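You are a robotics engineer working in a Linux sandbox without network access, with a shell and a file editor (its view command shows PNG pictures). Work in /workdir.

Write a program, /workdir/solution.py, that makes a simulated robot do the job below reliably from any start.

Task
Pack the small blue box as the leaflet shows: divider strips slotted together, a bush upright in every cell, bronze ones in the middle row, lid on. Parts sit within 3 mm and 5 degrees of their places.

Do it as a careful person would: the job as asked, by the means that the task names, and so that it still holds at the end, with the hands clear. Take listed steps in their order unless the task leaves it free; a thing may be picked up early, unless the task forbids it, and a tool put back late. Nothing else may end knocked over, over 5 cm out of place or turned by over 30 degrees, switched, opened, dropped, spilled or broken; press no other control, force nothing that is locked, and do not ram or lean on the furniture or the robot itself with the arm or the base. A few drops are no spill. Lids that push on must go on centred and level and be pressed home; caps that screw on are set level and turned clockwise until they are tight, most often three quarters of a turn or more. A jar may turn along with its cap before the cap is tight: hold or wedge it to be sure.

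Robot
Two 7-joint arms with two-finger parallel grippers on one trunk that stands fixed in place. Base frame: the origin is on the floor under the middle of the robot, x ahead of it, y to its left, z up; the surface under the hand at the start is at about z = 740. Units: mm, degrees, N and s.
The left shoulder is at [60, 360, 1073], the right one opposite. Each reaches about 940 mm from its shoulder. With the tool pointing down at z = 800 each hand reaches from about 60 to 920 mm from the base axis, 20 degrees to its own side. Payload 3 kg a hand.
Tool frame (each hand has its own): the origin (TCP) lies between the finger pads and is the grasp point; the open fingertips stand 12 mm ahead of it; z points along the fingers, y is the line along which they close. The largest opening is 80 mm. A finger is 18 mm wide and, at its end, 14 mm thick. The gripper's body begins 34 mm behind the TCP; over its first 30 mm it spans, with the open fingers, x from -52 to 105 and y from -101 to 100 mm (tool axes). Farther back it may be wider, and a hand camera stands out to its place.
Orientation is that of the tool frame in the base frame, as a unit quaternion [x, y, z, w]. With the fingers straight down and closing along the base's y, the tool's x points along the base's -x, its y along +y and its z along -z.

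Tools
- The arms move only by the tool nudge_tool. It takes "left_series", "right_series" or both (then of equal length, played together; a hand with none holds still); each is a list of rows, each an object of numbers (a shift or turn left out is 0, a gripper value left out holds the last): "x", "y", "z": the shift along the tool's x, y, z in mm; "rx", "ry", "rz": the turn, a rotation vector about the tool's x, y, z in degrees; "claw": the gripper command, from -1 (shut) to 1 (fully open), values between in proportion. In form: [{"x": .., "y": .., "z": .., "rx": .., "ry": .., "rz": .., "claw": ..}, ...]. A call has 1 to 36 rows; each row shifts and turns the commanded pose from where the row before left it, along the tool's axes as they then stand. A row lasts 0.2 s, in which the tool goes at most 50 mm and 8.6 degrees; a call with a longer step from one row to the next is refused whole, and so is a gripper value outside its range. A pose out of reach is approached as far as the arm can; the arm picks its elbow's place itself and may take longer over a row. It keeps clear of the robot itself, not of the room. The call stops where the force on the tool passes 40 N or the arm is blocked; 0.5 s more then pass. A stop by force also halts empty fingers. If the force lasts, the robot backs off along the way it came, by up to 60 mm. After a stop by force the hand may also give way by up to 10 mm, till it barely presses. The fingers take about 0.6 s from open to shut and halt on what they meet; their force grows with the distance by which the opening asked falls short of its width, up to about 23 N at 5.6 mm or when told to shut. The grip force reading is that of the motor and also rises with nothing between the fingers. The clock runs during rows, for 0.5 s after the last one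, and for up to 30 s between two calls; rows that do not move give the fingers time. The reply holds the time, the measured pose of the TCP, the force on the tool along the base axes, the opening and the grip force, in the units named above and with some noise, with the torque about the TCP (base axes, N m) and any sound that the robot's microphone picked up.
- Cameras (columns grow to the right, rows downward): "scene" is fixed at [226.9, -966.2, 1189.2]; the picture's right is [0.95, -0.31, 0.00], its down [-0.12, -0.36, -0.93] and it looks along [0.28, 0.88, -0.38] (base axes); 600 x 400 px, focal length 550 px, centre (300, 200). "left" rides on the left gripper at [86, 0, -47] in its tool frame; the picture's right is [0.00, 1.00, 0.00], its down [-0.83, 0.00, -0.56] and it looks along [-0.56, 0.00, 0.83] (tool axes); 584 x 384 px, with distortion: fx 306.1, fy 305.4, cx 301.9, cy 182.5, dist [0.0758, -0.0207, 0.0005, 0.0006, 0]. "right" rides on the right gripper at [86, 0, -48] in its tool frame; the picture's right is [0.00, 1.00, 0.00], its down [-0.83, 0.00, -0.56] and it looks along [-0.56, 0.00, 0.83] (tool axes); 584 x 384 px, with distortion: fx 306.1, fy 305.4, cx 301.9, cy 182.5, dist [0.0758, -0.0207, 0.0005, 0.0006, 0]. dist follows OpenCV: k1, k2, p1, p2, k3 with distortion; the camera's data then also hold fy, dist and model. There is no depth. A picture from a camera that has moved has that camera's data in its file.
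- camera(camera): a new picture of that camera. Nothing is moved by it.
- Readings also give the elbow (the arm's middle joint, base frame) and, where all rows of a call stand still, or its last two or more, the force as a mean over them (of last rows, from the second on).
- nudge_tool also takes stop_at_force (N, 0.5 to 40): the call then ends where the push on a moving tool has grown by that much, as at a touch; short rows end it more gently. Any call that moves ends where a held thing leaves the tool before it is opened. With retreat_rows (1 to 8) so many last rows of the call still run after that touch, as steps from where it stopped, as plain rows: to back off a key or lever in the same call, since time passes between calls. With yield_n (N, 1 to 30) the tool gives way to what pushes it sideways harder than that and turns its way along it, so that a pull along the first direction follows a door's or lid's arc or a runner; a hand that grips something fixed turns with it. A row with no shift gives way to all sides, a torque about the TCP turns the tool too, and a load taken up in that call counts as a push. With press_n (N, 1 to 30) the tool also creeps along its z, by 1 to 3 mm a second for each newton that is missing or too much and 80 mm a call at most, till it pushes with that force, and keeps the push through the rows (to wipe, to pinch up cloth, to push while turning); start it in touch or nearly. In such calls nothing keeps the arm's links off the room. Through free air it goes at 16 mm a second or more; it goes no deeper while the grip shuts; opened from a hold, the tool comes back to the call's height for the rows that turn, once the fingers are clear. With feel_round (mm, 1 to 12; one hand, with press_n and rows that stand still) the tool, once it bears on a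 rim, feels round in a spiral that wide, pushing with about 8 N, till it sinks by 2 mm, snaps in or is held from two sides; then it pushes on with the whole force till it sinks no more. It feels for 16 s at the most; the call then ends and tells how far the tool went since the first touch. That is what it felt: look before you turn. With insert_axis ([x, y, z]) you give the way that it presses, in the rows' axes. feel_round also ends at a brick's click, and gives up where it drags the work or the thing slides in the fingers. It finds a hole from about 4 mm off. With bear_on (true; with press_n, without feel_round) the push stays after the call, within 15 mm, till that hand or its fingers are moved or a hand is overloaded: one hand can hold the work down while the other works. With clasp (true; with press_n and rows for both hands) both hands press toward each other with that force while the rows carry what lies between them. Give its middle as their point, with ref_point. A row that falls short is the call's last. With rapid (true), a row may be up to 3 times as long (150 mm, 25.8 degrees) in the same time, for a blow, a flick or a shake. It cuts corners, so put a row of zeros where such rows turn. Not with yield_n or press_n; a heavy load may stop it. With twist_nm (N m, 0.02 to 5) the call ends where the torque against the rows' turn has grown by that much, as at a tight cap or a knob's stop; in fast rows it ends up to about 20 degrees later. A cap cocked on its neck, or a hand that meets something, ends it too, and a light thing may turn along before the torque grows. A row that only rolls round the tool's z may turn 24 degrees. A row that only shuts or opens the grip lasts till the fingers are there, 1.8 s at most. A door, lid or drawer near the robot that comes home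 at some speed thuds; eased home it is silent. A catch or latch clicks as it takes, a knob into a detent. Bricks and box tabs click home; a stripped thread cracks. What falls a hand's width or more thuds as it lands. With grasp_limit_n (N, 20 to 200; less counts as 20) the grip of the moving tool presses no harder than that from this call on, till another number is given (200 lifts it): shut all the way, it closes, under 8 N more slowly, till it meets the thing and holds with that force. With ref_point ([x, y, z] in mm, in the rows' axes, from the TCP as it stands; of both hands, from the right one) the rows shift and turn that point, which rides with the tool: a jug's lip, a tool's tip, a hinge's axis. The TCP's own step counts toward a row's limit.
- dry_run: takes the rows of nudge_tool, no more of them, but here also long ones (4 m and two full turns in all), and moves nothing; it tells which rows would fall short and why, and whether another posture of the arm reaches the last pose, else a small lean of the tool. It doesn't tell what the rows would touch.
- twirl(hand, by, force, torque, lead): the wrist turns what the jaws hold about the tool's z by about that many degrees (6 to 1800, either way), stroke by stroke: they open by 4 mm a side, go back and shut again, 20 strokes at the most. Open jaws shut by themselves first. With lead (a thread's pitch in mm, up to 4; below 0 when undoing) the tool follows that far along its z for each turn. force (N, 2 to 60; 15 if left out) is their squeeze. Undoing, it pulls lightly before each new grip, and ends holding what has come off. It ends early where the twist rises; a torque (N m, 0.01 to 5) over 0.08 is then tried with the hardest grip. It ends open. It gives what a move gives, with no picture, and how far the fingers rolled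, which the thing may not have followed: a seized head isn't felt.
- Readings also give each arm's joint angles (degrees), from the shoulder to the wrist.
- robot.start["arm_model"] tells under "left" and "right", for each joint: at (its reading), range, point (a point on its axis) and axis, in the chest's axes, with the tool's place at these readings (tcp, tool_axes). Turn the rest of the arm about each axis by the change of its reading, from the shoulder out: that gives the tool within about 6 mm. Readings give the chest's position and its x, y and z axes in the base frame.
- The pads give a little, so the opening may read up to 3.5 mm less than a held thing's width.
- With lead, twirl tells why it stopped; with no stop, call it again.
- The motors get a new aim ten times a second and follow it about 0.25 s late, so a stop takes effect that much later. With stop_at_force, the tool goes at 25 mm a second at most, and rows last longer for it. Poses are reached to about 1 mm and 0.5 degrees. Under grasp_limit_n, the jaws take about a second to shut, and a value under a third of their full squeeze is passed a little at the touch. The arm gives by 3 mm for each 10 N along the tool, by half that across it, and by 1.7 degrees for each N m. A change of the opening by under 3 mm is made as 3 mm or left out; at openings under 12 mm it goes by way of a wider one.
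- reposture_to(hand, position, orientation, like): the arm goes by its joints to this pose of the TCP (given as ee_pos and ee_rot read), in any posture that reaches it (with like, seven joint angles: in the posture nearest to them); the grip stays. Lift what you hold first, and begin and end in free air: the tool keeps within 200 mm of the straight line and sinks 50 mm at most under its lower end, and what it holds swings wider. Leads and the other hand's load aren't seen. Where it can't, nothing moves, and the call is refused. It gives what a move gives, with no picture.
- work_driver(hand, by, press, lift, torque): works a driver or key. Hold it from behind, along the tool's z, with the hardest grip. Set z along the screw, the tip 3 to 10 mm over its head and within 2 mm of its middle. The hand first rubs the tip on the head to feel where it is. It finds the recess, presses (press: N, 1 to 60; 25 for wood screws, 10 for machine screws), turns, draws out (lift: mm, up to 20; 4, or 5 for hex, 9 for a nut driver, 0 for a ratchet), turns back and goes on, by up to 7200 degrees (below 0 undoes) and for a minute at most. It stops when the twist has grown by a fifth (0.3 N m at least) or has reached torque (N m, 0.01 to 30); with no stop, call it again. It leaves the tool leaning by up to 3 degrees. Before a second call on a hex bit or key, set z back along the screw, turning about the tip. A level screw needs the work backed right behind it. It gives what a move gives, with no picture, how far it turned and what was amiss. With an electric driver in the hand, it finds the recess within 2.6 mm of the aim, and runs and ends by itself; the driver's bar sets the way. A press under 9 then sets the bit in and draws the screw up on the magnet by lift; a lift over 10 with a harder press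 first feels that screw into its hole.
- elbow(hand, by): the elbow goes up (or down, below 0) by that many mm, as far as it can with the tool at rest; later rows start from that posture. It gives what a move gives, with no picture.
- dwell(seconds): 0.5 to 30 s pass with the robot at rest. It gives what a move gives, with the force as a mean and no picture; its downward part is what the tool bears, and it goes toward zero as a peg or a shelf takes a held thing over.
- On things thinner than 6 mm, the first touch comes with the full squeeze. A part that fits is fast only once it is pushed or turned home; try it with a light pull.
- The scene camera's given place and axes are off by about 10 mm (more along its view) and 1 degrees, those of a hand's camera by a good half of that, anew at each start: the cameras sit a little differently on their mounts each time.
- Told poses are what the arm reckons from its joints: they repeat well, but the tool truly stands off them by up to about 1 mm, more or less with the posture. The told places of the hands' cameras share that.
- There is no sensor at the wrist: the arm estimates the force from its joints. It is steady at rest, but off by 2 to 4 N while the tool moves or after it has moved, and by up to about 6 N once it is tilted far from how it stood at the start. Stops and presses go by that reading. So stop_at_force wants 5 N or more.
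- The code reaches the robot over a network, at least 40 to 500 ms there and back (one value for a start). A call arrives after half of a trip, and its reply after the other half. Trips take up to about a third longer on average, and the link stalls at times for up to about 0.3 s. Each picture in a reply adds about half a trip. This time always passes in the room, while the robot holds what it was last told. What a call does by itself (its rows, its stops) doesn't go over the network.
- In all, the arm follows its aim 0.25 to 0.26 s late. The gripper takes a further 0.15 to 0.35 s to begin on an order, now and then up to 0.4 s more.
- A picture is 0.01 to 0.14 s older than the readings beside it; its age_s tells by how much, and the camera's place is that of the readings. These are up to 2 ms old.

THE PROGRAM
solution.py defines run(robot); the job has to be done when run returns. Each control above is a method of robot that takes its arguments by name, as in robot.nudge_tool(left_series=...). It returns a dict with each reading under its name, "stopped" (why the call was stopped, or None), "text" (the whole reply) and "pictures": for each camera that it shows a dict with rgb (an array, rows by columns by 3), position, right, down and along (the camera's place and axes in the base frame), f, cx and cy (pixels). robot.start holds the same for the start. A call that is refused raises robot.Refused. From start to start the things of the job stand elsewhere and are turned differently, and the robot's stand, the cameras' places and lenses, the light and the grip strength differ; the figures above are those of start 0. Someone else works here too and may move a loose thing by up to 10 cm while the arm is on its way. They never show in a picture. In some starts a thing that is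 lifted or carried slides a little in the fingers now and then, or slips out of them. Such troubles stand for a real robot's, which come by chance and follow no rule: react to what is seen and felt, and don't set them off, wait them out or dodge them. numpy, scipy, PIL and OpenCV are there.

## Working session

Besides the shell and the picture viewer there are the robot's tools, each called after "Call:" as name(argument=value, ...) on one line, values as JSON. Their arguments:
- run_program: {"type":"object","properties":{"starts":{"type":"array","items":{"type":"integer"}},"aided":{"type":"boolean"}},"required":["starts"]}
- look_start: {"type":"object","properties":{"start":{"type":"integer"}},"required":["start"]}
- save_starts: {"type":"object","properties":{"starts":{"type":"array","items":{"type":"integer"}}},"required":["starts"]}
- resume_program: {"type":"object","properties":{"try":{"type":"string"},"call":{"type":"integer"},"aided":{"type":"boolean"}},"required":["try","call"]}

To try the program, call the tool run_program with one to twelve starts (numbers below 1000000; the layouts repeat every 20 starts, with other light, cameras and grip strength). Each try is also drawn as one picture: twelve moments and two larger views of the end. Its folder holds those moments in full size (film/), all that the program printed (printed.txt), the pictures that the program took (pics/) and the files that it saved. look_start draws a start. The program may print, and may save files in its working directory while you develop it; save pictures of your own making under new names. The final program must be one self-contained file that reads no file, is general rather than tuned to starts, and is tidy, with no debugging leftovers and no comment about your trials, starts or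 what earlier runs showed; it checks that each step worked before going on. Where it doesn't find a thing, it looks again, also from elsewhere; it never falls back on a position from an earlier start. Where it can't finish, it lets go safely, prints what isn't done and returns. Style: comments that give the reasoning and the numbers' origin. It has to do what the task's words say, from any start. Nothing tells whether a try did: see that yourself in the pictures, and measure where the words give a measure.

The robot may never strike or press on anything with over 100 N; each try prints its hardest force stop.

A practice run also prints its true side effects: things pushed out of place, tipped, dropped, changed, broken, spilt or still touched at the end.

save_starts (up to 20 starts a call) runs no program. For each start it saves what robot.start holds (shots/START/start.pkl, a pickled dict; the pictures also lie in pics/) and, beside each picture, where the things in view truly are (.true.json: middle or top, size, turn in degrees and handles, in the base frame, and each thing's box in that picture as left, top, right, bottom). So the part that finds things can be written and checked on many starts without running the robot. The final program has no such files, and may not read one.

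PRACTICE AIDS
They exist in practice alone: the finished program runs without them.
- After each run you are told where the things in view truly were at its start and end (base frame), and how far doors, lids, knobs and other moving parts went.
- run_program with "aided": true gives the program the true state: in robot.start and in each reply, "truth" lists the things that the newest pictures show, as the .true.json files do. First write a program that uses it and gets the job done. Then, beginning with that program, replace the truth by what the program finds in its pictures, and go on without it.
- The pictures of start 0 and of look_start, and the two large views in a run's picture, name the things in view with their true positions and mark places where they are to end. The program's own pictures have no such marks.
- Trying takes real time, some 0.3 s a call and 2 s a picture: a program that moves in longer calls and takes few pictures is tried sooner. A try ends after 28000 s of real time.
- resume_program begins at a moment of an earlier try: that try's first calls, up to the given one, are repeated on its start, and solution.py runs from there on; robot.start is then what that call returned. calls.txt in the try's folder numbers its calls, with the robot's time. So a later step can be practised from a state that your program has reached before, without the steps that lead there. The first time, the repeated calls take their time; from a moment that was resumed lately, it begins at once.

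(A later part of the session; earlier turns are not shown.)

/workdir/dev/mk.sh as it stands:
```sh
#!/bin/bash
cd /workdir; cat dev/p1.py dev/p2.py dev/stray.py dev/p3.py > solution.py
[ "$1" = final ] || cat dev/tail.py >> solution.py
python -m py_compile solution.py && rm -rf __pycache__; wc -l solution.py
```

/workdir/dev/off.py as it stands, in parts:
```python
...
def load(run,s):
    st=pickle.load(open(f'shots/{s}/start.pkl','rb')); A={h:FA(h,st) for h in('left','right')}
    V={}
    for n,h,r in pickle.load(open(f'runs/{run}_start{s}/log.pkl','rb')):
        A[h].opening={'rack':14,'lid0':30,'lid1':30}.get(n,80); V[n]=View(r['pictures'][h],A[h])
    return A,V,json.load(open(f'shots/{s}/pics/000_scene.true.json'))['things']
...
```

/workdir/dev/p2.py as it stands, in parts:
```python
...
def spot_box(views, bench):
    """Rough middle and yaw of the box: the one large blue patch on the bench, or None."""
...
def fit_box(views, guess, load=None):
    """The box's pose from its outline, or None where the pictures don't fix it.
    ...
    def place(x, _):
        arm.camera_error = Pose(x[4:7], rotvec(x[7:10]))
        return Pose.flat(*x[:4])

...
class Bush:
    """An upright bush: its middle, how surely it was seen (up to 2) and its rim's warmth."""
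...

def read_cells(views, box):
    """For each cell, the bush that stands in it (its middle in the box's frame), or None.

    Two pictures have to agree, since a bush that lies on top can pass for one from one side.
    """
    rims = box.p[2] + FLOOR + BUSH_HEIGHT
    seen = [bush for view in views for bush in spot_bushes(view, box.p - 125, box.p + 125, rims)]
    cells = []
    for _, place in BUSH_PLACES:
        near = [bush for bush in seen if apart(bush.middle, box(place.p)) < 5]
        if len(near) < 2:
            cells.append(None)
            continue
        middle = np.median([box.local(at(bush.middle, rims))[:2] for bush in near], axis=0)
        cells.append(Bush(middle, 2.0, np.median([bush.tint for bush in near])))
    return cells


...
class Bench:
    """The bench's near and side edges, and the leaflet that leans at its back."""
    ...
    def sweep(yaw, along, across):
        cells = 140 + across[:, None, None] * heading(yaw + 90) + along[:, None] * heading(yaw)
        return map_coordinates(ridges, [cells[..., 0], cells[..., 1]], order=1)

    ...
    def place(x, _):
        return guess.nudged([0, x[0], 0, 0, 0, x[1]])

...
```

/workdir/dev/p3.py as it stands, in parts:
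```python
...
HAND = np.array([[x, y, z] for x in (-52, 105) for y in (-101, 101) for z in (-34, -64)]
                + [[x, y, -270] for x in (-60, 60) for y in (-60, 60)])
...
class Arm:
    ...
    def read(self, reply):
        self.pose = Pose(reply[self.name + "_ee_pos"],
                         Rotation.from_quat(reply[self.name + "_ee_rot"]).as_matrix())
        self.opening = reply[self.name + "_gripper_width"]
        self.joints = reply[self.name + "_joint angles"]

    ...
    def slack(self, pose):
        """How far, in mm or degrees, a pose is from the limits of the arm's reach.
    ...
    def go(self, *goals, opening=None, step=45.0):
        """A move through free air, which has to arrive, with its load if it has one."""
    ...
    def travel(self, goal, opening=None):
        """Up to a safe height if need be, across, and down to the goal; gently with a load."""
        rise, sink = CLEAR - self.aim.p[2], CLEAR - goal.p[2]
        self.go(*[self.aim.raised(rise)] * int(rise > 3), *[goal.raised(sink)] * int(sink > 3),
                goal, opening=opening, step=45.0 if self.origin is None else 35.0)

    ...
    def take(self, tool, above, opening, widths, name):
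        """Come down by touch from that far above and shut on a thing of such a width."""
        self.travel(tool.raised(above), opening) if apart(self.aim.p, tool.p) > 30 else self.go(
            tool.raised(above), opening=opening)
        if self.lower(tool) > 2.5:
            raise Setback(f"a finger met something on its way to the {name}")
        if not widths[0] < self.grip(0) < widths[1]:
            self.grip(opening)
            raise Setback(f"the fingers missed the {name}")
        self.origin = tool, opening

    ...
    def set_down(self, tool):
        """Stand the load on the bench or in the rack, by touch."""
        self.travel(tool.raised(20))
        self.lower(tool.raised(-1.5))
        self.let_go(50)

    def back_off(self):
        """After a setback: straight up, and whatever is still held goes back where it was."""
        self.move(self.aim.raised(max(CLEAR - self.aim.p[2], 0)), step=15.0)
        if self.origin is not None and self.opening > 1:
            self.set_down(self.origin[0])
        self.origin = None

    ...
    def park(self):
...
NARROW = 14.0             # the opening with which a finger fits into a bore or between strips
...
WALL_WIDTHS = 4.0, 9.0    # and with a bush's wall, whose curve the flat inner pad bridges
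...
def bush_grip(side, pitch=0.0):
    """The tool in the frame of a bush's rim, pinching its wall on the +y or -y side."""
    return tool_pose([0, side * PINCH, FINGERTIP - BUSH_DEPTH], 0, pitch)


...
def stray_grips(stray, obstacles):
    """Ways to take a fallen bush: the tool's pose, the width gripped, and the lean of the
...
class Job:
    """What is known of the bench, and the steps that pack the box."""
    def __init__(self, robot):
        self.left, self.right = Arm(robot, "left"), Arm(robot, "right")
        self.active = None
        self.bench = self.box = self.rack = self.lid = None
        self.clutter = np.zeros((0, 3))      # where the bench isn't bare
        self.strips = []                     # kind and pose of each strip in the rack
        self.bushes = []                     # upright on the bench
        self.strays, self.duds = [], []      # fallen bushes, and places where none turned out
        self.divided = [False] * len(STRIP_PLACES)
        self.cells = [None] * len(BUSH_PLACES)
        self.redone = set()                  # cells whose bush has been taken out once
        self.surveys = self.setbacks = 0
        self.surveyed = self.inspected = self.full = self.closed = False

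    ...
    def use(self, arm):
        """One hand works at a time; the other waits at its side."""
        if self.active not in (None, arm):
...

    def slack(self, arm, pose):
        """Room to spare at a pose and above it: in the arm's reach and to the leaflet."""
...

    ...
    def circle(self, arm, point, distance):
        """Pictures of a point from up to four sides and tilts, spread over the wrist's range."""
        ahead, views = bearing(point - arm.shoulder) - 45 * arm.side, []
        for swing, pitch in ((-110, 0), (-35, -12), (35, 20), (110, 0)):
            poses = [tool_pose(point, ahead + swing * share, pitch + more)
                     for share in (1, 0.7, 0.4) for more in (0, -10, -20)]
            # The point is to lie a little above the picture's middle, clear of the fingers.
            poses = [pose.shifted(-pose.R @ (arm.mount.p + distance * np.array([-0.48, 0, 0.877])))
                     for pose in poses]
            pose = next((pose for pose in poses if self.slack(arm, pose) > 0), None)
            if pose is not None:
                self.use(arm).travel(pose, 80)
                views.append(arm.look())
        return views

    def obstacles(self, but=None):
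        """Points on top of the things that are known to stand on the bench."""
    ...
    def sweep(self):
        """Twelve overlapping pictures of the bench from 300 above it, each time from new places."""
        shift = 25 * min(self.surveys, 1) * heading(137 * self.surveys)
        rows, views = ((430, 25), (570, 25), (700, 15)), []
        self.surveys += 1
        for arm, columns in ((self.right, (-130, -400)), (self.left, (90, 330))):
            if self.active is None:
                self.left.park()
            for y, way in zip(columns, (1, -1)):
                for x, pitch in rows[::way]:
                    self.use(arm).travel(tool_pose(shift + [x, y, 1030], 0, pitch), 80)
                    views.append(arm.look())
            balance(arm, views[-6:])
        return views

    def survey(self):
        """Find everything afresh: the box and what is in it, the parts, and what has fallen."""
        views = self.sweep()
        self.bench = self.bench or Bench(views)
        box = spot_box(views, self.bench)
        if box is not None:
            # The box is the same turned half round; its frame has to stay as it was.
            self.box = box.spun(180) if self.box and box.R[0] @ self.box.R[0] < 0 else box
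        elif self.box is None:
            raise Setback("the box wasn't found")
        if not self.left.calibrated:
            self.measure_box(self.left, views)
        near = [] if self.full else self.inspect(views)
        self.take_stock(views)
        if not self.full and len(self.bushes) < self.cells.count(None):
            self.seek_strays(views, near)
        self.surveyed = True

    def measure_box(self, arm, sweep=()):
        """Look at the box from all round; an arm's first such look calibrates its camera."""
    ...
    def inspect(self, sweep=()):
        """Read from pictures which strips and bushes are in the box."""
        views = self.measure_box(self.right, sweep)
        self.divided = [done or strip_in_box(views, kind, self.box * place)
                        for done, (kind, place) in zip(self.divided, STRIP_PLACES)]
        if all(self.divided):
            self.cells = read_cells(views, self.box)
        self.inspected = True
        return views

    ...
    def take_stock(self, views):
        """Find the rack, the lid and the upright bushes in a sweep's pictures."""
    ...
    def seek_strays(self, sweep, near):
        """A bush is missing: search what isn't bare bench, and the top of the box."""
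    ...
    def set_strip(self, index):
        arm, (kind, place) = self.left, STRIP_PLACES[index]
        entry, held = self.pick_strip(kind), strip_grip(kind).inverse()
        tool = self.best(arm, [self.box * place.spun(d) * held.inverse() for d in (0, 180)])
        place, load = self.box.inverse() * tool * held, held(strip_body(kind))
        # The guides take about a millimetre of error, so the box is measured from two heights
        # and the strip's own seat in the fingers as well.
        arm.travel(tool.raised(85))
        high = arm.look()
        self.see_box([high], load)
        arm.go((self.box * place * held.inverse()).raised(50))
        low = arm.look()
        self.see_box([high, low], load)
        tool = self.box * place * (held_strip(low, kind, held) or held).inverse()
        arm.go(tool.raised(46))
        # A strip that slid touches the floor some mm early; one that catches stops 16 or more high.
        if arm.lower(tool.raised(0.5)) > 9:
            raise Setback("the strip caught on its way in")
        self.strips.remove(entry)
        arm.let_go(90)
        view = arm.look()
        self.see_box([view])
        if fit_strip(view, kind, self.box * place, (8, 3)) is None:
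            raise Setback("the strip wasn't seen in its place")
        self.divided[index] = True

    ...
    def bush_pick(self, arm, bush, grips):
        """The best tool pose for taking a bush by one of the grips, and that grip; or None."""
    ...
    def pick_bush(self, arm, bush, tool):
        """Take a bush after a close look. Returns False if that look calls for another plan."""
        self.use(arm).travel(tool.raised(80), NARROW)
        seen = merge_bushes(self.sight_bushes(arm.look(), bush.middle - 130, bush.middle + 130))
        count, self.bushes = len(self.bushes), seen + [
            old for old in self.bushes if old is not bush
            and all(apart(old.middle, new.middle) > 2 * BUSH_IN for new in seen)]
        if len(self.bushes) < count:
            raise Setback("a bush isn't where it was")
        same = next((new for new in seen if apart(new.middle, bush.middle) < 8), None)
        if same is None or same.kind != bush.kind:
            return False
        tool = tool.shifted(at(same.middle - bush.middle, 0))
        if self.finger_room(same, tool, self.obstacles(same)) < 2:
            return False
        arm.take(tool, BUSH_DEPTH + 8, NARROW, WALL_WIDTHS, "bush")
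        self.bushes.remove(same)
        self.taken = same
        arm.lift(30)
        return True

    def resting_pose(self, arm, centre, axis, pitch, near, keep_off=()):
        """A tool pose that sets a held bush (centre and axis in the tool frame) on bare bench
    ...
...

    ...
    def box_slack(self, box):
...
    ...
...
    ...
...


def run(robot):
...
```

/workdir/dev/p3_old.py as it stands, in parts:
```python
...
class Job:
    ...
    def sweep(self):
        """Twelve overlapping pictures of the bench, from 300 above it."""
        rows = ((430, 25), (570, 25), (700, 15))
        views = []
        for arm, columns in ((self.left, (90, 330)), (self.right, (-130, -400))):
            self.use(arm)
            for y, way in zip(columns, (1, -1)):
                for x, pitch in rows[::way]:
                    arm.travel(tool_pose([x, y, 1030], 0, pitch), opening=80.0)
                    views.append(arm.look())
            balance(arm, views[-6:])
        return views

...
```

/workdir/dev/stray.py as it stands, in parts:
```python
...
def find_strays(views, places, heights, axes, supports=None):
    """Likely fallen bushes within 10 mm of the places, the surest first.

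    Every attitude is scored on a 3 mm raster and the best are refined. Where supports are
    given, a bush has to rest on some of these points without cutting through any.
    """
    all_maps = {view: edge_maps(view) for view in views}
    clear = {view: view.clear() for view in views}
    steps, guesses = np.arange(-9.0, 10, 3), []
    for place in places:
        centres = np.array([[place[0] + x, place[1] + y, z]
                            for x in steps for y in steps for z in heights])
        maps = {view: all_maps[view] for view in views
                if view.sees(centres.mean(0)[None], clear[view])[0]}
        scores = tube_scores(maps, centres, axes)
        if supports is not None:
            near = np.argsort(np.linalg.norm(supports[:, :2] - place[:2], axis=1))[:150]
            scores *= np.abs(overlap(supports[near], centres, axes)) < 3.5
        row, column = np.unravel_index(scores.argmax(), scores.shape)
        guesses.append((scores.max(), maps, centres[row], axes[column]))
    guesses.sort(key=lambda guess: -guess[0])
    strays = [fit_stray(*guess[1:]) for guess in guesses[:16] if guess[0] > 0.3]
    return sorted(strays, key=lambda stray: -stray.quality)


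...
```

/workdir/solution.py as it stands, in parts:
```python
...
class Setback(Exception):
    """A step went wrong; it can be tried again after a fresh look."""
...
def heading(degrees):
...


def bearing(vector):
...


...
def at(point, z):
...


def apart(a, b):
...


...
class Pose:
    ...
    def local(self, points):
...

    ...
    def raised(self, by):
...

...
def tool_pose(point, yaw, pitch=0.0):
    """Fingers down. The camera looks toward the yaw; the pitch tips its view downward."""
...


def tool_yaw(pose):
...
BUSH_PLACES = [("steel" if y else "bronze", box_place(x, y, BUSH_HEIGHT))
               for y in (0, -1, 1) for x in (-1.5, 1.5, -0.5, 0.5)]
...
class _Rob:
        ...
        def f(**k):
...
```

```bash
            for pitch in (0, 8, -8, 15, -15):
                pick = self.bush_pick(arm, bush, [bush_grip(side, pitch) for side in (-1, 1)])
                rest = pick and self.pinched_rest(arm, pick[1], pitch, bush.middle, keep_off)
                if rest:
                    if self.pick_bush(arm, bush, pick[0]):
                        arm.set_down(rest)
                        self.bushes.append(
                            Bush((rest * pick[1].inverse()).p[:2], bush.quality, bush.tint))
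                    return
        raise Setback("a bush is out of reach")

    def set_bush(self, index):
        arm, (kind, place) = self.right, BUSH_PLACES[index]
        tools = {grip: self.best(arm, [self.box * tool for tool in cell_tools(place, grip)])
                 for grip in (bush_grip(-1), bush_grip(1))}
        bushes = sorted((bush for bush in self.bushes if bush.kind == kind),
                        key=lambda bush: apart(bush.middle, self.box.p))
        if not bushes:
            raise Setback(f"no {kind} bush was found")
        for bush in bushes:
            pick = self.bush_pick(arm, bush, [grip for grip in tools if tools[grip]])
            if pick is not None:
                break
        else:
            self.shift_bush(bushes[self.setbacks % len(bushes)])
            return
        if not self.pick_bush(arm, bush, pick[0]):
            return
        grip = pick[1]
        tool = self.box.inverse() * self.best(
            arm, [self.box * tool for tool in cell_tools(place, grip)])
        self.inspected = False
        arm.travel((self.box * tool).raised(70))
        self.see_box([arm.look()], grip.inverse()(bush_body()))
        arm.go((self.box * tool).raised(58))
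        # On a strip's top the bush would stop the hand 20 high.
        if arm.lower((self.box * tool).raised(BUSH_DROP)) > 9:
            raise Setback("the bush caught on its way in")
        arm.let_go(70)
        view = arm.look()
        self.see_box([view])
        rim = self.box(place.p)
        found = spot_bushes(view, rim - 45, rim + 45, rim[2])
        if all(apart(other.middle, rim) > 5 for other in found):
            raise Setback("the bush wasn't seen in its cell")
        self.cells[index] = Bush(place.p[:2], bush.quality, bush.tint)

    def misplaced(self):
        """The cells whose bush is of the wrong kind or near the 3 mm that it may be off."""
        return [index for index, (bush, (kind, place)) in enumerate(zip(self.cells, BUSH_PLACES))
                if bush and (bush.kind != kind or apart(bush.middle, place.p)
                             > (2.9 if index in self.redone else 2.3))]

    def take_out(self, index):
        """Lift a bush out of its cell by the little that stands above the strips."""
        arm, bush, place = self.use(self.right), self.cells[index], BUSH_PLACES[index][1]
        place = Pose(at(bush.middle, place.p[2]), place.R)
        for grip in (bush_grip(side).raised(BUSH_DROP) for side in (-1, 1)):
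            tool = self.best(arm, [self.box * tool for tool in cell_tools(place, grip)])
            rest = tool and self.pinched_rest(arm, grip, 0, self.box.p)
            if rest:
                break
        else:
            raise Setback("a misplaced bush is out of reach")
        self.redone.add(index)
        arm.take(tool, 15, NARROW, WALL_WIDTHS, "bush")
        arm.lift(50)
        arm.set_down(rest)
        self.surveyed = False

    def rescue(self):
        """Stand the likeliest of the fallen bushes up again, or at least get it into the open."""
        guess = self.strays.pop(0)
        arms = sorted((self.right, self.left), key=lambda arm: apart(arm.shoulder, guess.centre)
                      + 200 * (arm is self.left))
        strays = self.strays_near(self.circle(arms[0], guess.centre, 170), [
            guess.centre + [x, y, 0] for x in (-16, 0, 16) for y in (-16, 0, 16)])
        self.duds.append(guess.centre)
        if not strays:
            return
        stray, options = strays[0], []
        for tool, width, lean in stray_grips(stray, self.obstacles()):
            stands = lean is not None and -30 < lean < 96
            pitch = min(lean * MOST_PITCH / 90, MOST_PITCH) if stands else 0
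            upright = -tool.R[2, 2]
            options += [(100 * stands + 1000 * upright + self.merit(arm, tool, self.slack(arm, tool))
                         - 30 * arms.index(arm), arm, tool, width, pitch)
                        for arm in arms if self.slack(arm, tool) > 0]
        for _, arm, tool, width, pitch in sorted(options, key=lambda option: -option[0]):
            rest = self.resting_pose(arm, tool.local(stray.centre), stray.axis @ tool.R, pitch,
                                     stray.centre)
            if rest is not None:
                break
        else:
            raise Setback("a fallen bush can't be got at")
        self.use(arm).travel(tool.raised(60), width + 10)
        arm.take(tool, 35, width + 10, (width - 5, width + 2), "fallen bush")
        self.duds.pop()
        arm.lift(50)
        arm.travel(rest.raised(CLEAR + 25 - rest.p[2]))
        arm.set_down(rest)
        arm.travel(tool_pose(at(rest.p, CLEAR + 60), tool_yaw(rest)))
        self.surveyed = False

    # ------------------------------------------------------------------------ box and lid

    def box_slack(self, box):
        """The least room that the hands have in the steps still to do if the box stands there."""
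        needs = [(self.left, [place.spun(d) * strip_grip(kind) for d in (0, 180)])
                 for (kind, place), done in zip(STRIP_PLACES, self.divided) if not done]
        needs += [(self.right, cell_tools(place, bush_grip(-1)) + cell_tools(place, bush_grip(1)))
                  for (_, place), bush in zip(BUSH_PLACES, self.cells) if bush is None]
        needs += [(self.left, [LID_PLACE * lid_grip(d) for d in (0, 180)])]
        return min(max(self.slack(arm, box * tool) for tool in tools) for arm, tools in needs)

    def bring_box_near(self):
        """The hands can't reach all of the box: slide it by a wall, no farther than needed."""
        outline = Grid(-BOX / 2, BOX / 2 + 1, BOX[1] / 9).points(BOX[2]).reshape(-1, 3)

        def way(shift):
            return np.vstack([self.box(outline) + t * shift for t in np.linspace(0.2, 1, 5)])

        def in_way(shift):
            points = way(shift)
            return [b for b in self.bushes if distances(points, b.middle).min() < BUSH_OUT + 12]

        def allowed(shift):
            things = ((self.rack, np.array([STRIP_LENGTH["long"], RACK[1]])), (self.lid, LID))
            return (min(map(self.bench.margin, self.box(outline) + shift)) > 5
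                    and all((np.abs(thing.local(way(shift))[:, :2]) > size / 2 + 12).any(1).all()
                            for thing, size in things if thing)
                    and self.box_slack(self.box.shifted(shift)) > 12)

        shifts = [r * heading(d) for r in range(15, 200, 15) for d in range(0, 360, 15)]
        shifts.sort(key=lambda shift: np.linalg.norm(shift) + 25 * len(in_way(shift)))
        shift = next(filter(allowed, shifts), None)
        if shift is None:
            raise Setback("the box can't be brought within reach")
        if in_way(shift):
            self.shift_bush(in_way(shift)[0], [way(shift)])
            return
        # The fingers straddle a wall beside an empty cell, half-way between its guides.
        x, y = (BOX[:2] - WALL) / 2
        walls = [(s * x, 0, 90) for s in (-1, 1)] + [
            (u * PITCH / 2, s * y, 0) for u in (-1, 1) for s in (-1, 1)]
        grips = [tool_pose([x, y, BOX[2]], yaw + d) for x, y, yaw in walls for d in (0, 180)
                 if all(apart(bush.middle, (x, y)) > 30 for bush in self.cells if bush)]

        def room(arm, tool):
            gap = min((apart(bush.middle, tool.p) for bush in self.bushes), default=99) - 46
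            return min(self.slack(arm, tool), self.slack(arm, tool.shifted(shift)), gap)

        options = [(room(arm, self.box * grip), arm, grip)
                   for arm in (self.right, self.left) for grip in grips]
        most, arm, grip = max(options, key=lambda option: option[0], default=(0, None, None))
        if most <= 0:
            raise Setback("no wall of the box can be gripped")
        self.use(arm).travel((self.box * grip).raised(90), NARROW)
        self.see_box([arm.look()])
        arm.take(self.box * grip, 20, NARROW, (1, 5), "box's wall")
        arm.move(arm.aim.shifted(shift), step=5.0, stop_at_force=15)
        self.box = self.box.shifted(at(arm.pose.p - arm.origin[0].p, 0))
        arm.let_go(40)
        self.surveyed = False

    def check_lid(self):
        """Measure a lid that isn't on the bench. One whose skirt rests on a wall stands 4 high."""
        views = self.measure_box(self.left)
        self.lid = fit_lid(views, self.lid)
        if self.lid is None:
            raise Setback("the lid isn't where it was")
        seat = (self.box * LID_PLACE).inverse() * self.lid
        self.closed = (apart(seat.p, (0, 0)) < 2.5 and abs(seat.p[2]) < 2.3
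                       and abs(wrap(seat.yaw, 180)) < 2 and seat.R[2, 2] > np.cos(np.radians(2)))

    def set_lid(self):
        self.full = True
        if self.lid is None:
            raise Setback("the lid wasn't found")
        if not on_bench(self.lid):
            self.check_lid()
            if self.closed:
                return
        # Across the handle if the wrist allows; else by its ends, which lets the hand lean.
        grips = [lid_grip(yaw) for yaw in (0, 180)] + [
            lid_grip(yaw, pitch) for pitch in (0, 8, -8, 15, -15) for yaw in (90, 270)]
        for arm, grip in ((arm, grip) for arm in (self.left, self.right) for grip in grips):
            tool = self.best(arm, [self.box * LID_PLACE.spun(d) * grip for d in (0, 180)])
            if tool is not None and self.slack(arm, self.lid * grip) > 0:
                break
        else:
            raise Setback("the lid is out of reach")
        tool, width = self.box.inverse() * tool, np.ptp(handle_body() @ grip.R[:, 1])
        self.use(arm).travel((self.lid * grip).raised(60), width + 16)
        if on_bench(self.lid):
            self.lid = fit_lid([arm.look()], self.lid)
            if self.lid is None:
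                raise Setback("the lid isn't where it was")
        arm.take(self.lid * grip, 20, width + 16, (width - 4, width + 2), "lid")
        arm.lift(30)
        arm.travel((self.box * tool).raised(60))
        self.see_box([arm.look()], grip.inverse()(handle_body()))
        arm.go((self.box * tool).raised(SKIRT + 8))
        arm.lower((self.box * tool).raised(-6), force=15)      # till it is pressed home
        arm.let_go(70)
        self.lid = self.box * tool * grip.inverse()

    # ------------------------------------------------------------------------ the whole

    def advance(self):
        """Take the next step, going by what is known."""
        if self.active is not None and self.active.flipped:
            self.active.park()
        if not self.surveyed:
            self.survey()
        elif self.full:
            self.set_lid()
        elif self.strays:
            self.rescue()
        elif self.box_slack(self.box) < (1 if any(self.divided) else 6):
            self.bring_box_near()
        elif not all(self.divided):
            self.set_strip(self.divided.index(False))
        elif self.misplaced():
            self.take_out(self.misplaced()[0])
        elif None in self.cells:
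            self.set_bush(self.cells.index(None))
        elif not self.inspected:
            self.inspect()
            self.surveyed = None not in self.cells
        else:
            self.set_lid()

    def undone(self):
        placed = sum(bush is not None for bush in self.cells) - len(self.misplaced())
        return (f"{self.divided.count(False)} strips and {len(self.cells) - placed} bushes "
                "aren't in their places, and the lid isn't on")


def run(robot):
    job, shaken = Job(robot), False
    # The job has some 25 steps; the rest is for putting things right.
    for _ in range(120):
        try:
            if shaken:
                job.active.back_off()
                job.surveyed = shaken = False
            if job.closed or job.setbacks >= 14:
                break
            job.advance()
        except (Setback, robot.Refused) as setback:
            print("Setback:", setback)
            job.setbacks, shaken = job.setbacks + 1, True
    job.active.park()
    print("The box is packed." if job.closed else "Not finished: " + job.undone())
EOF
sed -i 's/raise GiveUp("the leaflet/raise Setback("the leaflet/' dev/p2.py
python - <<'EOF'
s=open('/workdir/dev/p1.py').read()
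s=s.replace('''class GiveUp(Exception):
    """The job can't be finished."""


''','')
open('/workdir/dev/p1.py','w').write(s)
s=open('/workdir/dev/tail.py').read()
s=s.replace('; GiveUp.__init__ = _exc','')
s=s.replace('_ps(s.lid), vars(s.bench)); return r','_ps(s.lid), "cells", "".join(b.kind[0] if b else "-" for b in s.cells), s.divided); return r')
s=s.replace('def _exc(s','''_near = Job.strays_near
def _near2(s, views, places):
    r = _near(s, views, places)
    _log("STRAYS", len(places), [(round(k.quality, 2), *np.round(k.centre).astype(int).tolist(), round(k.tilt)) for k in r[:4]]); return r
Job.strays_near = _near2
_insp = Job.inspect
def _insp2(s, *a):
    r = _insp(s, *a)
    _log("CELLS", " ".join("%s%.1f" % (b.kind[0], apart(b.middle, p.p)) if b else "-" for b, (_, p) in zip(s.cells, BUSH_PLACES))); return r
Job.inspect = _insp2
_chk = Job.check_lid
def _chk2(s):
    _chk(s); _log("LID", s.closed, _ps((s.box * LID_PLACE).inverse() * s.lid))
Job.check_lid = _chk2
def _exc(s''')
s=s.replace('"reposture_to"','"reposture_to"').replace('''_log(_tb.format_exc()); print(_tb.format_exc()[-600:])''','''_log(_tb.format_exc()); print(_tb.format_exc()[-500:])''')
open('/workdir/dev/tail.py','w').write(s)
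s=open('/workdir/dev/vw.py').read()
s=s.replace("open('dev/p2.py').read()+","open('dev/p2.py').read()+open('dev/stray.py').read()+")
s=s.replace("not v.who.startswith(('sweep','calibrate'))","not v.who.startswith(('sweep','calibrate','circle<measure_box<survey','circle<measure_box<inspect'))")
open('/workdir/dev/vw.py','w').write(s)
EOF
sed -i 's#dev/p2.py dev/p3.py#dev/p2.py dev/stray.py dev/p3.py#' dev/mk.sh; dev/mk.sh; python -m pyflakes solution.py 2>&1 | head
```

```text
1828 solution.py
python3.13: No module named pyflakes
```

```bash
cd /workdir && cat > dev/ed.py <<'EOF'
class F:
    def __init__(s,p): s.p='/workdir/dev/'+p; s.t=open(s.p).read()
    def sub(s,a,b):
        assert s.t.count(a)==1,(s.t.count(a),a); s.t=s.t.replace(a,b); return s
    def cut(s,start,end,new=''):
        i=s.t.index(start); j=s.t.index(end,i) if end else len(s.t); s.t=s.t[:i]+new+s.t[j:]; return s
    def __enter__(s): return s
    def __exit__(s,e,*a):
        if e is None: open(s.p,'w').write(s.t)
EOF
python - <<'EOF'
exec(open('/workdir/dev/ed.py').read())
with F('p3.py') as f:
    f.sub('''        self.travel(tool.raised(above), opening) if apart(self.aim.p, tool.p) > 30 else self.go(
            tool.raised(above), opening=opening)
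''','''        self.go(tool.raised(above))
''')
    f.sub('self.travel(tool.raised(20))\n','self.travel(tool.raised(25))\n')
    f.sub('''        for arm, columns in ((self.right, (-130, -400)), (self.left, (90, 330))):
            if self.active is None:
                self.left.park()
''','''        for arm, columns in ((self.left, (90, 330)), (self.right, (-130, -400))):
''')
    f.sub('''        self.surveys += 1
        for arm''','''        for arm''')
    f.sub('25 * min(self.surveys, 1) * heading(137 * self.surveys)','25 * (self.surveys > 1) * heading(137 * self.surveys)')
    f.sub('''        views = self.sweep()
''','''        self.surveys, self.futile = self.surveys + 1, self.futile + 1
        views = self.sweep()
''')
    f.sub('''        if not self.left.calibrated:
            self.measure_box(self.left, views)
        near = [] if self.full else self.inspect(views)
''','''        near = [] if self.full else self.inspect(views)
        if not self.left.calibrated:
            self.measure_box(self.left, views)
''')
    f.sub('''        self.surveys = self.setbacks = 0
''','''        self.surveys = self.futile = 0       # in all, and since the last part went in
''')
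    f.sub('''        ahead, views = bearing(point - arm.shoulder) - 45 * arm.side, []
''','''        ahead = bearing(point - arm.shoulder) - 45 * arm.side + 15 * (self.surveys % 3 - 1)
        views = []
''')
    f.sub('read_cells(views, self.box)','read_cells(views, self.box, self.cells)')
    f.sub('        self.taken = same\n','')
    f.sub('self.divided[index] = True','self.divided[index], self.futile = True, 0')
    f.sub('self.cells[index] = Bush(place.p[:2], bush.quality, bush.tint)','self.cells[index], self.futile = Bush(place.p[:2], bush.quality, bush.tint), 0')
    f.sub('bushes[self.setbacks % len(bushes)]','bushes[self.surveys % len(bushes)]')
    f.sub('''        arm.take(tool, 15, NARROW, WALL_WIDTHS, "bush")
''','''        arm.travel(tool.raised(30), NARROW)
        arm.take(tool, 15, NARROW, WALL_WIDTHS, "bush")
        self.cells[index] = None
''')
    f.cut('def run(robot):',None,'''def run(robot):
    job, shaken = Job(robot), False
    # The job has some 25 steps; the rest is for putting things right.
    for _ in range(120):
        try:
            if shaken:
                job.active.back_off()
                job.surveyed = shaken = False
            if job.closed or (job.futile >= 8 and not job.surveyed):
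                job.active.park()
                break
            job.advance()
        except (Setback, robot.Refused) as setback:
            print("Setback:", setback)
            shaken = True
    print("The box is packed." if job.closed else "Not finished: " + job.undone())
''')
with F('p2.py') as f:
    f.sub('def read_cells(views, box):','def read_cells(views, box, known):')
    f.sub('''    Two pictures have to agree, since a bush that lies on top can pass for one from one side.
''','''    Unless one is known to have gone in, two pictures have to agree: from one side, a bush
    that lies on top can pass for it.
''')
    f.sub('''    for _, place in BUSH_PLACES:
        near''','''    for (_, place), before in zip(BUSH_PLACES, known):
        near''')
    f.sub('if len(near) < 2:','if len(near) < (1 if before else 2):')
with F('stray.py') as f:
    f.sub('''    all_maps = {view''','''    if not places:
        return []
    all_maps = {view''')
EOF
cat > dev/x_knock.py <<'EOF'

_adv = Job.advance; _N = [0]
def _adv2(self):
    # practice only: make fallen bushes on purpose, to exercise the recovery
    n = sum(b is not None for b in self.cells)
    if self.surveyed and not self.strays and all(self.divided) and _N[0] < len(_PLAN) and n >= _PLAN[_N[0]][0] and self.bushes and len(self.bushes) + n == 12 and not self.misplaced():
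        where = _PLAN[_N[0]][1]; arm = self.use(self.right)
        rng = np.random.default_rng(int(self.box.p[0] * 100) + _N[0])
        for bush in sorted(self.bushes, key=lambda b: rng.random()):
            pick = self.bush_pick(arm, bush, [bush_grip(-1), bush_grip(1)])
            if pick: break
        if not self.pick_bush(arm, bush, pick[0]): return
        _N[0] += 1
        aim = self.box([rng.uniform(-70, 70), rng.uniform(-50, 50), 0]) if where == "box" else np.array([rng.uniform(self.bench.near + 150, 680), rng.uniform(-380, self.box.p[1] - 150), 0])
        way = heading(bearing(aim - arm.aim.p)) if where == "box" else heading(rng.uniform(45, 135))
        start = tool_pose(at(aim - way * 110, 842 if where == "box" else 865), tool_yaw(arm.aim), 0 if where == "box" else 35)
        if self.slack(arm, start) < 0: start = tool_pose(start.p, bearing(start.p - arm.shoulder), 0 if where == "box" else 35)
        arm.travel(start)
        d = start.R.T @ way * 20
        rows = [dict(x=float(d[0]), y=float(d[1]), z=float(d[2])) for _ in range(7)]; rows[3]["claw"] = 10 / 40 - 1
        arm.read(arm.robot.nudge_tool(right_series=rows)); arm.aim = arm.pose; arm.origin = None
        raise Setback("TEST DROP " + where)
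    _adv(self)
_PLAN = [(0, "bench"), (2, "box"), (5, "box"), (7, "bench"), (10, "box")]
Job.advance = _adv2
EOF
dev/mk.sh && cat dev/x_knock.py >> solution.py && python - <<'EOF'
import os; os.chdir('/workdir')
exec(open('dev/vw.py').read())
# offline check of the planning parts on recorded pictures
class R:
    start=pickle.load(open('shots/0/start.pkl','rb'))
V=views('007_start0'); j=Job(R); j.bench=Bench(V[:12]); j.box=fit_box(V[12:16],spot_box(V[:12],j.bench)); t=time.time(); j.take_stock(V[:12]); print(len(j.bushes),len(j.strips),j.lid.p,j.clutter.shape,time.time()-t,j.box_slack(j.box))
j.divided=[True]*5; j.strips=[]; j.take_stock(V[85:97]); j.seek_strays(V[85:97],V[12:16]); print([(s.centre,s.quality) for s in j.strays])
s=j.strays[0]
for tool,w,lean in stray_grips(s,j.obstacles()):
    t=time.time(); r=j.resting_pose(j.right,tool.local(s.centre),s.axis@tool.R,62 if lean else 0,s.centre)
    print(tool.p,round(tool_yaw(tool)),w,lean,round(j.slack(j.right,tool)),r and (r.p,round(tool_yaw(r)),r(HAND)[:,2].min()),round(time.time()-t,2))
EOF
```

```text
1830 solution.py
12 5 [615.53 228.99 739.93] (7040, 3) 6.57827091217041 57.248500204920106
[(array([ 628.94, -136.32,  758.5 ]), np.float64(1.5805025495508667))]
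[ 633.87 -146.16  761.32] -243 36.0 90.9420843794278 -3 (array([ 563.63, -246.76,  777.25]), -28, np.float64(747.2962169892303)) 0.06
[ 624.02 -126.49  761.68] -63 36.0 89.0579156205722 21 (array([ 563.91, -246.91,  777.2 ]), -28, np.float64(747.2521716168916)) 0.06
[ 628.94 -136.32  774.5 ] 27 40.0 None 55 (array([ 566.  , -152.  ,  774.33]), 22, np.float64(808.3264015277524)) 0.02
[ 628.94 -136.32  774.5 ] -153 40.0 None 7 (array([ 566.  , -152.  ,  774.33]), 22, np.float64(808.3264015277524)) 0.02
[ 634.21 -146.85  761.22] -243 36.0 75.94208437942778 -21 (array([ 566.  , -248.  ,  775.83]), -28, np.float64(745.8808434838346)) 0.06
[ 629.64 -135.98  774.4 ] -153 40.0 None -13 (array([ 569.11, -150.72,  773.87]), 22, np.float64(807.8723954996669)) 0.02
[ 633.52 -145.47  761.22] -243 36.0 105.9420843794278 17 (array([ 561.58, -245.7 ,  776.22]), -28, np.float64(746.2692188733132)) 0.06
[ 624.37 -127.18  761.58] -63 36.0 104.05791562057222 20 (array([ 561.81, -245.82,  776.48]), -28, np.float64(746.5315494433352)) 0.06
[ 629.64 -135.98  774.4 ] 27 40.0 None 40 (array([ 562.89, -153.28,  773.87]), 22, np.float64(807.8723954996669)) 0.02
[ 628.25 -136.67  774.4 ] -153 40.0 None 12 (array([ 562.89, -153.28,  773.87]), 22, np.float64(807.8723954996669)) 0.02
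```

Call:
run_program(starts=[20,21,23,27,30,33], aided=true)

```text
start 20: the program ran to its end; ended at 2953 s after 1472 calls; force stops 0; side effects: none; picture: runs/013_start20/film.png
truly, at the start (base frame, mm): small transit box middle [541.0, 18.0, 763.0], turned -89.0 degrees; long divider strip middle [440.0, 223.0, 762.0], turned -67.0 degrees; long divider strip middle [467.0, 235.0, 762.0], turned -67.0 degrees; short divider strip middle [357.0, 189.0, 762.0], turned -67.0 degrees; short divider strip middle [384.0, 200.0, 762.0], turned -67.0 degrees; short divider strip middle [412.0, 212.0, 762.0], turned -67.0 degrees; steel bush middle [526.0, -200.0, 760.0], turned -59.0 degrees; steel bush middle [417.0, -381.0, 760.0], turned 4.0 degrees; steel bush middle [413.0, -194.0, 760.0], turned -78.0 degrees; steel bush middle [366.0, -302.0, 760.0], turned 67.0 degrees; bronze bush middle [648.0, -426.0, 760.0], turned -71.0 degrees; bronze bush middle [646.0, -488.0, 760.0], turned 110.0 degrees; bronze bush middle [504.0, -449.0, 760.0], turned 62.0 degrees; bronze bush middle [612.0, -186.0, 760.0], turned -92.0 degrees; steel bush middle [687.0, -236.0, 760.0], turned 94.0 degrees; steel bush middle [684.0, -170.0, 760.0], turned 7.0 degrees
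truly, at the end (base frame, mm): small transit box middle [541.0, 21.0, 763.0], turned -89.0 degrees; long divider strip middle [563.0, 22.0, 760.0], turned -90.0 degrees; long divider strip middle [519.0, 21.0, 760.0], turned -89.0 degrees; short divider strip middle [541.0, 21.0, 760.0], turned 1.0 degrees; short divider strip middle [541.0, -23.0, 760.0], turned 1.0 degrees; short divider strip middle [541.0, 65.0, 760.0], turned 1.0 degrees; steel bush middle [586.0, 44.0, 764.0], turned 90.0 degrees; steel bush middle [498.0, -2.0, 764.0], turned -45.0 degrees; steel bush middle [585.0, 88.0, 764.0], turned -89.0 degrees; steel bush middle [500.0, 46.0, 785.0], turned 89.0 degrees; bronze bush middle [541.0, 87.0, 764.0], turned -127.0 degrees; bronze bush middle [541.0, 42.0, 764.0], turned 154.0 degrees; bronze bush middle [542.0, -1.0, 764.0], turned 46.0 degrees; bronze bush middle [543.0, -45.0, 764.0], turned -11.0 degrees; steel bush middle [497.0, 87.0, 764.0], turned -40.0 degrees; steel bush middle [498.0, -45.0, 764.0], turned 17.0 degrees
Setback: TEST DROP bench
Setback: a part slipped out of the right hand
Setback: a part slipped out of the right hand
Setback: TEST DROP box
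Setback: TEST DROP bench
Setback: a part slipped out of the right hand
Setback: a part slipped out of the right hand
Setback: TEST DROP box
Setback: no steel bush was found
Setback: a fallen bush can't be got at
Setback: no steel bush was found
Setback: no steel bush was found
Setback: no steel bush was found
Setback: no steel bush was found
Setback: no steel bush was found
Setback: no steel bush was found
Setback: no steel bush was found
Setback: no steel bush was found
Setback: no steel bush was found
Not finished: 0 strips and 1 bushes aren't in their places, and the lid isn't on
t 2953.1 real 3849 looks 547

start 21: the program ran to its end; ended at 1718 s after 994 calls; force stops 0; side effects: none; picture: runs/013_start21/film.png
truly, at the start (base frame, mm): small transit box middle [507.0, -63.0, 763.0], turned 24.0 degrees; long divider strip middle [545.0, 249.0, 762.0], turned -87.0 degrees; long divider strip middle [575.0, 251.0, 762.0], turned -87.0 degrees; short divider strip middle [455.0, 244.0, 762.0], turned -87.0 degrees; short divider strip middle [485.0, 246.0, 762.0], turned -87.0 degrees; short divider strip middle [515.0, 247.0, 762.0], turned -87.0 degrees; steel bush middle [505.0, -412.0, 760.0], turned 83.0 degrees; steel bush middle [546.0, -265.0, 760.0], turned -11.0 degrees; steel bush middle [485.0, -349.0, 760.0], turned 126.0 degrees; steel bush middle [642.0, -267.0, 760.0], turned 131.0 degrees; bronze bush middle [627.0, -466.0, 760.0], turned 44.0 degrees; bronze bush middle [719.0, -349.0, 760.0], turned -97.0 degrees; bronze bush middle [704.0, -23.0, 760.0], turned -63.0 degrees; bronze bush middle [663.0, -359.0, 760.0], turned -8.0 degrees; steel bush middle [487.0, -508.0, 760.0], turned 17.0 degrees;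 steel bush middle [741.0, -289.0, 760.0], turned -63.0 degrees
truly, at the end (base frame, mm): small transit box middle [510.0, -70.0, 763.0], turned 23.0 degrees; long divider strip middle [519.0, -90.0, 760.0], turned -156.0 degrees; long divider strip middle [502.0, -49.0, 760.0], turned -156.0 degrees; short divider strip middle [510.0, -70.0, 760.0], turned -66.0 degrees; short divider strip middle [470.0, -88.0, 760.0], turned -66.0 degrees; short divider strip middle [551.0, -52.0, 760.0], turned -66.0 degrees; steel bush middle [467.0, -136.0, 764.0], turned 130.0 degrees; steel bush middle [588.0, -83.0, 764.0], turned 143.0 degrees; steel bush middle [432.0, -55.0, 764.0], turned 68.0 degrees; steel bush middle [548.0, -100.0, 764.0], turned 123.0 degrees; bronze bush middle [529.0, -60.0, 764.0], turned 80.0 degrees; bronze bush middle [489.0, -78.0, 764.0], turned -69.0 degrees; bronze bush middle [449.0, -95.0, 764.0], turned 78.0 degrees; bronze bush middle [572.0, -43.0, 764.0], turned 30.0 degrees; steel bush middle [515.0, -21.0, 764.0], turned -23.0 degrees; steel bush middle [472.0, -37.0, 764.0], turned -67.0 degrees
Setback: TEST DROP bench
Setback: TEST DROP box
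Setback: the fingers missed the bush
Setback: a part slipped out of the right hand
Setback: TEST DROP box
Setback: the bush caught on its way in
Setback: TEST DROP bench
Setback: TEST DROP box
The box is packed.
t 1717.7 real 2346 looks 343

start 23: the program ran to its end; ended at 1656 s after 906 calls; force stops 0; side effects: none; picture: runs/013_start23/film.png
truly, at the start (base frame, mm): small transit box middle [790.0, -103.0, 763.0], turned -86.0 degrees; long divider strip middle [624.0, 178.0, 762.0], turned -88.0 degrees; long divider strip middle [654.0, 179.0, 762.0], turned -88.0 degrees; short divider strip middle [534.0, 175.0, 762.0], turned -88.0 degrees; short divider strip middle [564.0, 176.0, 762.0], turned -88.0 degrees; short divider strip middle [594.0, 177.0, 762.0], turned -88.0 degrees; steel bush middle [666.0, -105.0, 760.0], turned 161.0 degrees; steel bush middle [538.0, -571.0, 760.0], turned 12.0 degrees; steel bush middle [566.0, -11.0, 760.0], turned 49.0 degrees; steel bush middle [842.0, -420.0, 760.0], turned 34.0 degrees; bronze bush middle [690.0, -265.0, 760.0], turned 139.0 degrees; bronze bush middle [700.0, -411.0, 760.0], turned 2.0 degrees; bronze bush middle [543.0, -261.0, 760.0], turned -139.0 degrees; bronze bush middle [617.0, -201.0, 760.0], turned 174.0 degrees; steel bush middle [538.0, -343.0, 760.0], turned -179.0 degrees; steel bush middle [759.0, -520.0, 760.0], turned -57.0 degrees
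truly, at the end (base frame, mm): small transit box middle [694.0, -43.0, 763.0], turned -85.0 degrees; long divider strip middle [717.0, -41.0, 760.0], turned -85.0 degrees; long divider strip middle [673.0, -45.0, 760.0], turned -85.0 degrees; short divider strip middle [694.0, -43.0, 760.0], turned -175.0 degrees; short divider strip middle [698.0, -87.0, 760.0], turned -175.0 degrees; short divider strip middle [691.0, 1.0, 760.0], turned -175.0 degrees; steel bush middle [652.0, -70.0, 764.0], turned -177.0 degrees; steel bush middle [649.0, -25.0, 764.0], turned 60.0 degrees; steel bush middle [743.0, -105.0, 764.0], turned 39.0 degrees; steel bush middle [646.0, 19.0, 764.0], turned 143.0 degrees; bronze bush middle [689.0, 23.0, 764.0], turned 159.0 degrees; bronze bush middle [692.0, -21.0, 764.0], turned 40.0 degrees; bronze bush middle [697.0, -65.0, 764.0], turned -124.0 degrees; bronze bush middle [699.0, -109.0, 764.0], turned 76.0 degrees; steel bush middle [656.0, -112.0, 764.0], turned -160.0 degrees; steel bush middle [732.0, 25.0, 764.0], turned -102.0 degrees
Setback: TEST DROP bench
Setback: TEST DROP box
Setback: the right arm was stopped on its way
Setback: TEST DROP box
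Setback: TEST DROP bench
Setback: the right arm was stopped on its way
Setback: TEST DROP box
The box is packed.
t 1655.5 real 2192 looks 308

start 27: the program ran to its end; ended at 1742 s after 916 calls; force stops 0; side effects: none; picture: runs/013_start27/film.png
truly, at the start (base frame, mm): small transit box middle [529.0, -17.0, 763.0], turned 6.0 degrees; long divider strip middle [538.0, 231.0, 762.0], turned -129.0 degrees; long divider strip middle [561.0, 212.0, 762.0], turned -129.0 degrees; short divider strip middle [467.0, 288.0, 762.0], turned -129.0 degrees; short divider strip middle [491.0, 269.0, 762.0], turned -129.0 degrees; short divider strip middle [514.0, 250.0, 762.0], turned -129.0 degrees; steel bush middle [451.0, -415.0, 760.0], turned -2.0 degrees; steel bush middle [695.0, -238.0, 760.0], turned -94.0 degrees; steel bush middle [787.0, -353.0, 760.0], turned 153.0 degrees; steel bush middle [603.0, -240.0, 760.0], turned -3.0 degrees; bronze bush middle [581.0, -412.0, 760.0], turned 79.0 degrees; bronze bush middle [651.0, -146.0, 760.0], turned -56.0 degrees; bronze bush middle [545.0, -171.0, 760.0], turned 150.0 degrees; bronze bush middle [592.0, -474.0, 760.0], turned 12.0 degrees; steel bush middle [715.0, -50.0, 760.0], turned -2.0 degrees; steel bush middle [466.0, -152.0, 760.0], turned -167.0 degrees
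truly, at the end (base frame, mm): small transit box middle [530.0, -19.0, 763.0], turned 6.0 degrees; long divider strip middle [532.0, -41.0, 760.0], turned -174.0 degrees; long divider strip middle [527.0, 3.0, 760.0], turned -174.0 degrees; short divider strip middle [530.0, -19.0, 760.0], turned 96.0 degrees; short divider strip middle [486.0, -24.0, 760.0], turned -84.0 degrees; short divider strip middle [573.0, -14.0, 760.0], turned -84.0 degrees; steel bush middle [503.0, 24.0, 764.0], turned 157.0 degrees; steel bush middle [556.0, -60.0, 764.0], turned 151.0 degrees; steel bush middle [547.0, 28.0, 764.0], turned -132.0 degrees; steel bush middle [512.0, -64.0, 764.0], turned 108.0 degrees; bronze bush middle [506.0, -20.0, 764.0], turned 54.0 degrees; bronze bush middle [596.0, -13.0, 764.0], turned 105.0 degrees; bronze bush middle [464.0, -26.0, 764.0], turned 128.0 degrees; bronze bush middle [552.0, -15.0, 764.0], turned -175.0 degrees; steel bush middle [599.0, -55.0, 764.0], turned 168.0 degrees; steel bush middle [469.0, -69.0, 764.0], turned -76.0 degrees
Setback: TEST DROP bench
Setback: TEST DROP box
Setback: TEST DROP box
Setback: TEST DROP bench
Setback: TEST DROP box
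The box is packed.
t 1742.1 real 2363 looks 310

start 30: the program ran to its end; ended at 1705 s after 915 calls; force stops 0; side effects: none; picture: runs/013_start30/film.png
truly, at the start (base frame, mm): small transit box middle [482.0, -50.0, 763.0], turned -161.0 degrees; long divider strip middle [448.0, 198.0, 762.0], turned -81.0 degrees; long divider strip middle [478.0, 203.0, 762.0], turned -81.0 degrees; short divider strip middle [359.0, 184.0, 762.0], turned -81.0 degrees; short divider strip middle [389.0, 189.0, 762.0], turned -81.0 degrees; short divider strip middle [418.0, 193.0, 762.0], turned -81.0 degrees; steel bush middle [428.0, -415.0, 760.0], turned 77.0 degrees; steel bush middle [365.0, -322.0, 760.0], turned 20.0 degrees; steel bush middle [338.0, -151.0, 760.0], turned 87.0 degrees; steel bush middle [349.0, -421.0, 760.0], turned -46.0 degrees; bronze bush middle [643.0, -160.0, 760.0], turned -26.0 degrees; bronze bush middle [635.0, -307.0, 760.0], turned 157.0 degrees; bronze bush middle [397.0, -257.0, 760.0], turned 45.0 degrees; bronze bush middle [520.0, -238.0, 760.0], turned 55.0 degrees; steel bush middle [469.0, -352.0, 760.0], turned 176.0 degrees; steel bush middle [430.0, -515.0, 760.0], turned -4.0 degrees
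truly, at the end (base frame, mm): small transit box middle [481.0, -53.0, 763.0], turned -161.0 degrees; long divider strip middle [489.0, -74.0, 760.0], turned -161.0 degrees; long divider strip middle [474.0, -32.0, 760.0], turned -161.0 degrees; short divider strip middle [481.0, -53.0, 760.0], turned -71.0 degrees; short divider strip middle [440.0, -67.0, 760.0], turned -71.0 degrees; short divider strip middle [523.0, -39.0, 760.0], turned -71.0 degrees; steel bush middle [559.0, -73.0, 764.0], turned -114.0 degrees; steel bush middle [476.0, -101.0, 764.0], turned 83.0 degrees; steel bush middle [434.0, -115.0, 764.0], turned 177.0 degrees; steel bush middle [448.0, -17.0, 764.0], turned 120.0 degrees; bronze bush middle [545.0, -31.0, 764.0], turned -7.0 degrees; bronze bush middle [503.0, -45.0, 764.0], turned -157.0 degrees; bronze bush middle [461.0, -59.0, 764.0], turned 17.0 degrees; bronze bush middle [419.0, -74.0, 764.0], turned -2.0 degrees; steel bush middle [530.0, 11.0, 764.0], turned -61.0 degrees; steel bush middle [517.0, -87.0, 764.0], turned 76.0 degrees
Setback: TEST DROP bench
Setback: TEST DROP box
Setback: no bronze bush was found
Setback: no bronze bush was found
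Setback: TEST DROP box
Setback: TEST DROP bench
Setback: TEST DROP box
Setback: a part slipped out of the right hand
The box is packed.
t 1704.6 real 2326 looks 322

start 33: the program ran to its end; ended at 1267 s after 553 calls; force stops 0; side effects: none; picture: runs/013_start33/film.png
truly, at the start (base frame, mm): small transit box middle [537.0, -42.0, 763.0], turned -60.0 degrees; long divider strip middle [521.0, 203.0, 762.0], turned -90.0 degrees; long divider strip middle [551.0, 204.0, 762.0], turned -90.0 degrees; short divider strip middle [431.0, 203.0, 762.0], turned -90.0 degrees; short divider strip middle [461.0, 203.0, 762.0], turned -90.0 degrees; short divider strip middle [491.0, 203.0, 762.0], turned -90.0 degrees; steel bush middle [549.0, -561.0, 760.0], turned -98.0 degrees; steel bush middle [411.0, -456.0, 760.0], turned 70.0 degrees; steel bush middle [642.0, -251.0, 760.0], turned 86.0 degrees; steel bush middle [506.0, -315.0, 760.0], turned -150.0 degrees; bronze bush middle [637.0, -337.0, 760.0], turned 152.0 degrees; bronze bush middle [581.0, -404.0, 760.0], turned -18.0 degrees; bronze bush middle [717.0, -187.0, 760.0], turned -170.0 degrees; bronze bush middle [541.0, -246.0, 760.0], turned -128.0 degrees; steel bush middle [465.0, -201.0, 760.0], turned -42.0 degrees; steel bush middle [509.0, -470.0, 760.0], turned -137.0 degrees
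truly, at the end (base frame, mm): small transit box middle [535.0, -45.0, 763.0], turned -60.0 degrees; long divider strip middle [554.0, -34.0, 760.0], turned -60.0 degrees; long divider strip middle [515.0, -56.0, 760.0], turned -60.0 degrees; short divider strip middle [534.0, -45.0, 760.0], turned -151.0 degrees; short divider strip middle [556.0, -83.0, 760.0], turned -150.0 degrees; short divider strip middle [513.0, -7.0, 760.0], turned -151.0 degrees; steel bush middle [549.0, -561.0, 760.0], turned -98.0 degrees; steel bush middle [411.0, -456.0, 760.0], turned 70.0 degrees; steel bush middle [642.0, -251.0, 760.0], turned 86.0 degrees; steel bush middle [647.0, -169.0, 758.0], turned -12.0 degrees; bronze bush middle [639.0, -344.0, 760.0], turned 154.0 degrees; bronze bush middle [581.0, -404.0, 760.0], turned -18.0 degrees; bronze bush middle [717.0, -187.0, 760.0], turned -170.0 degrees; bronze bush middle [541.0, -245.0, 760.0], turned -128.0 degrees; steel bush middle [465.0, -201.0, 760.0], turned -42.0 degrees; steel bush middle [509.0, -470.0, 760.0], turned -137.0 degrees
Setback: TEST DROP bench
Setback: the fingers missed the fallen bush
Setback: the fingers missed the fallen bush
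Not finished: 0 strips and 12 bushes aren't in their places, and the lid isn't on
t 1266.6 real 1682 looks 201
```

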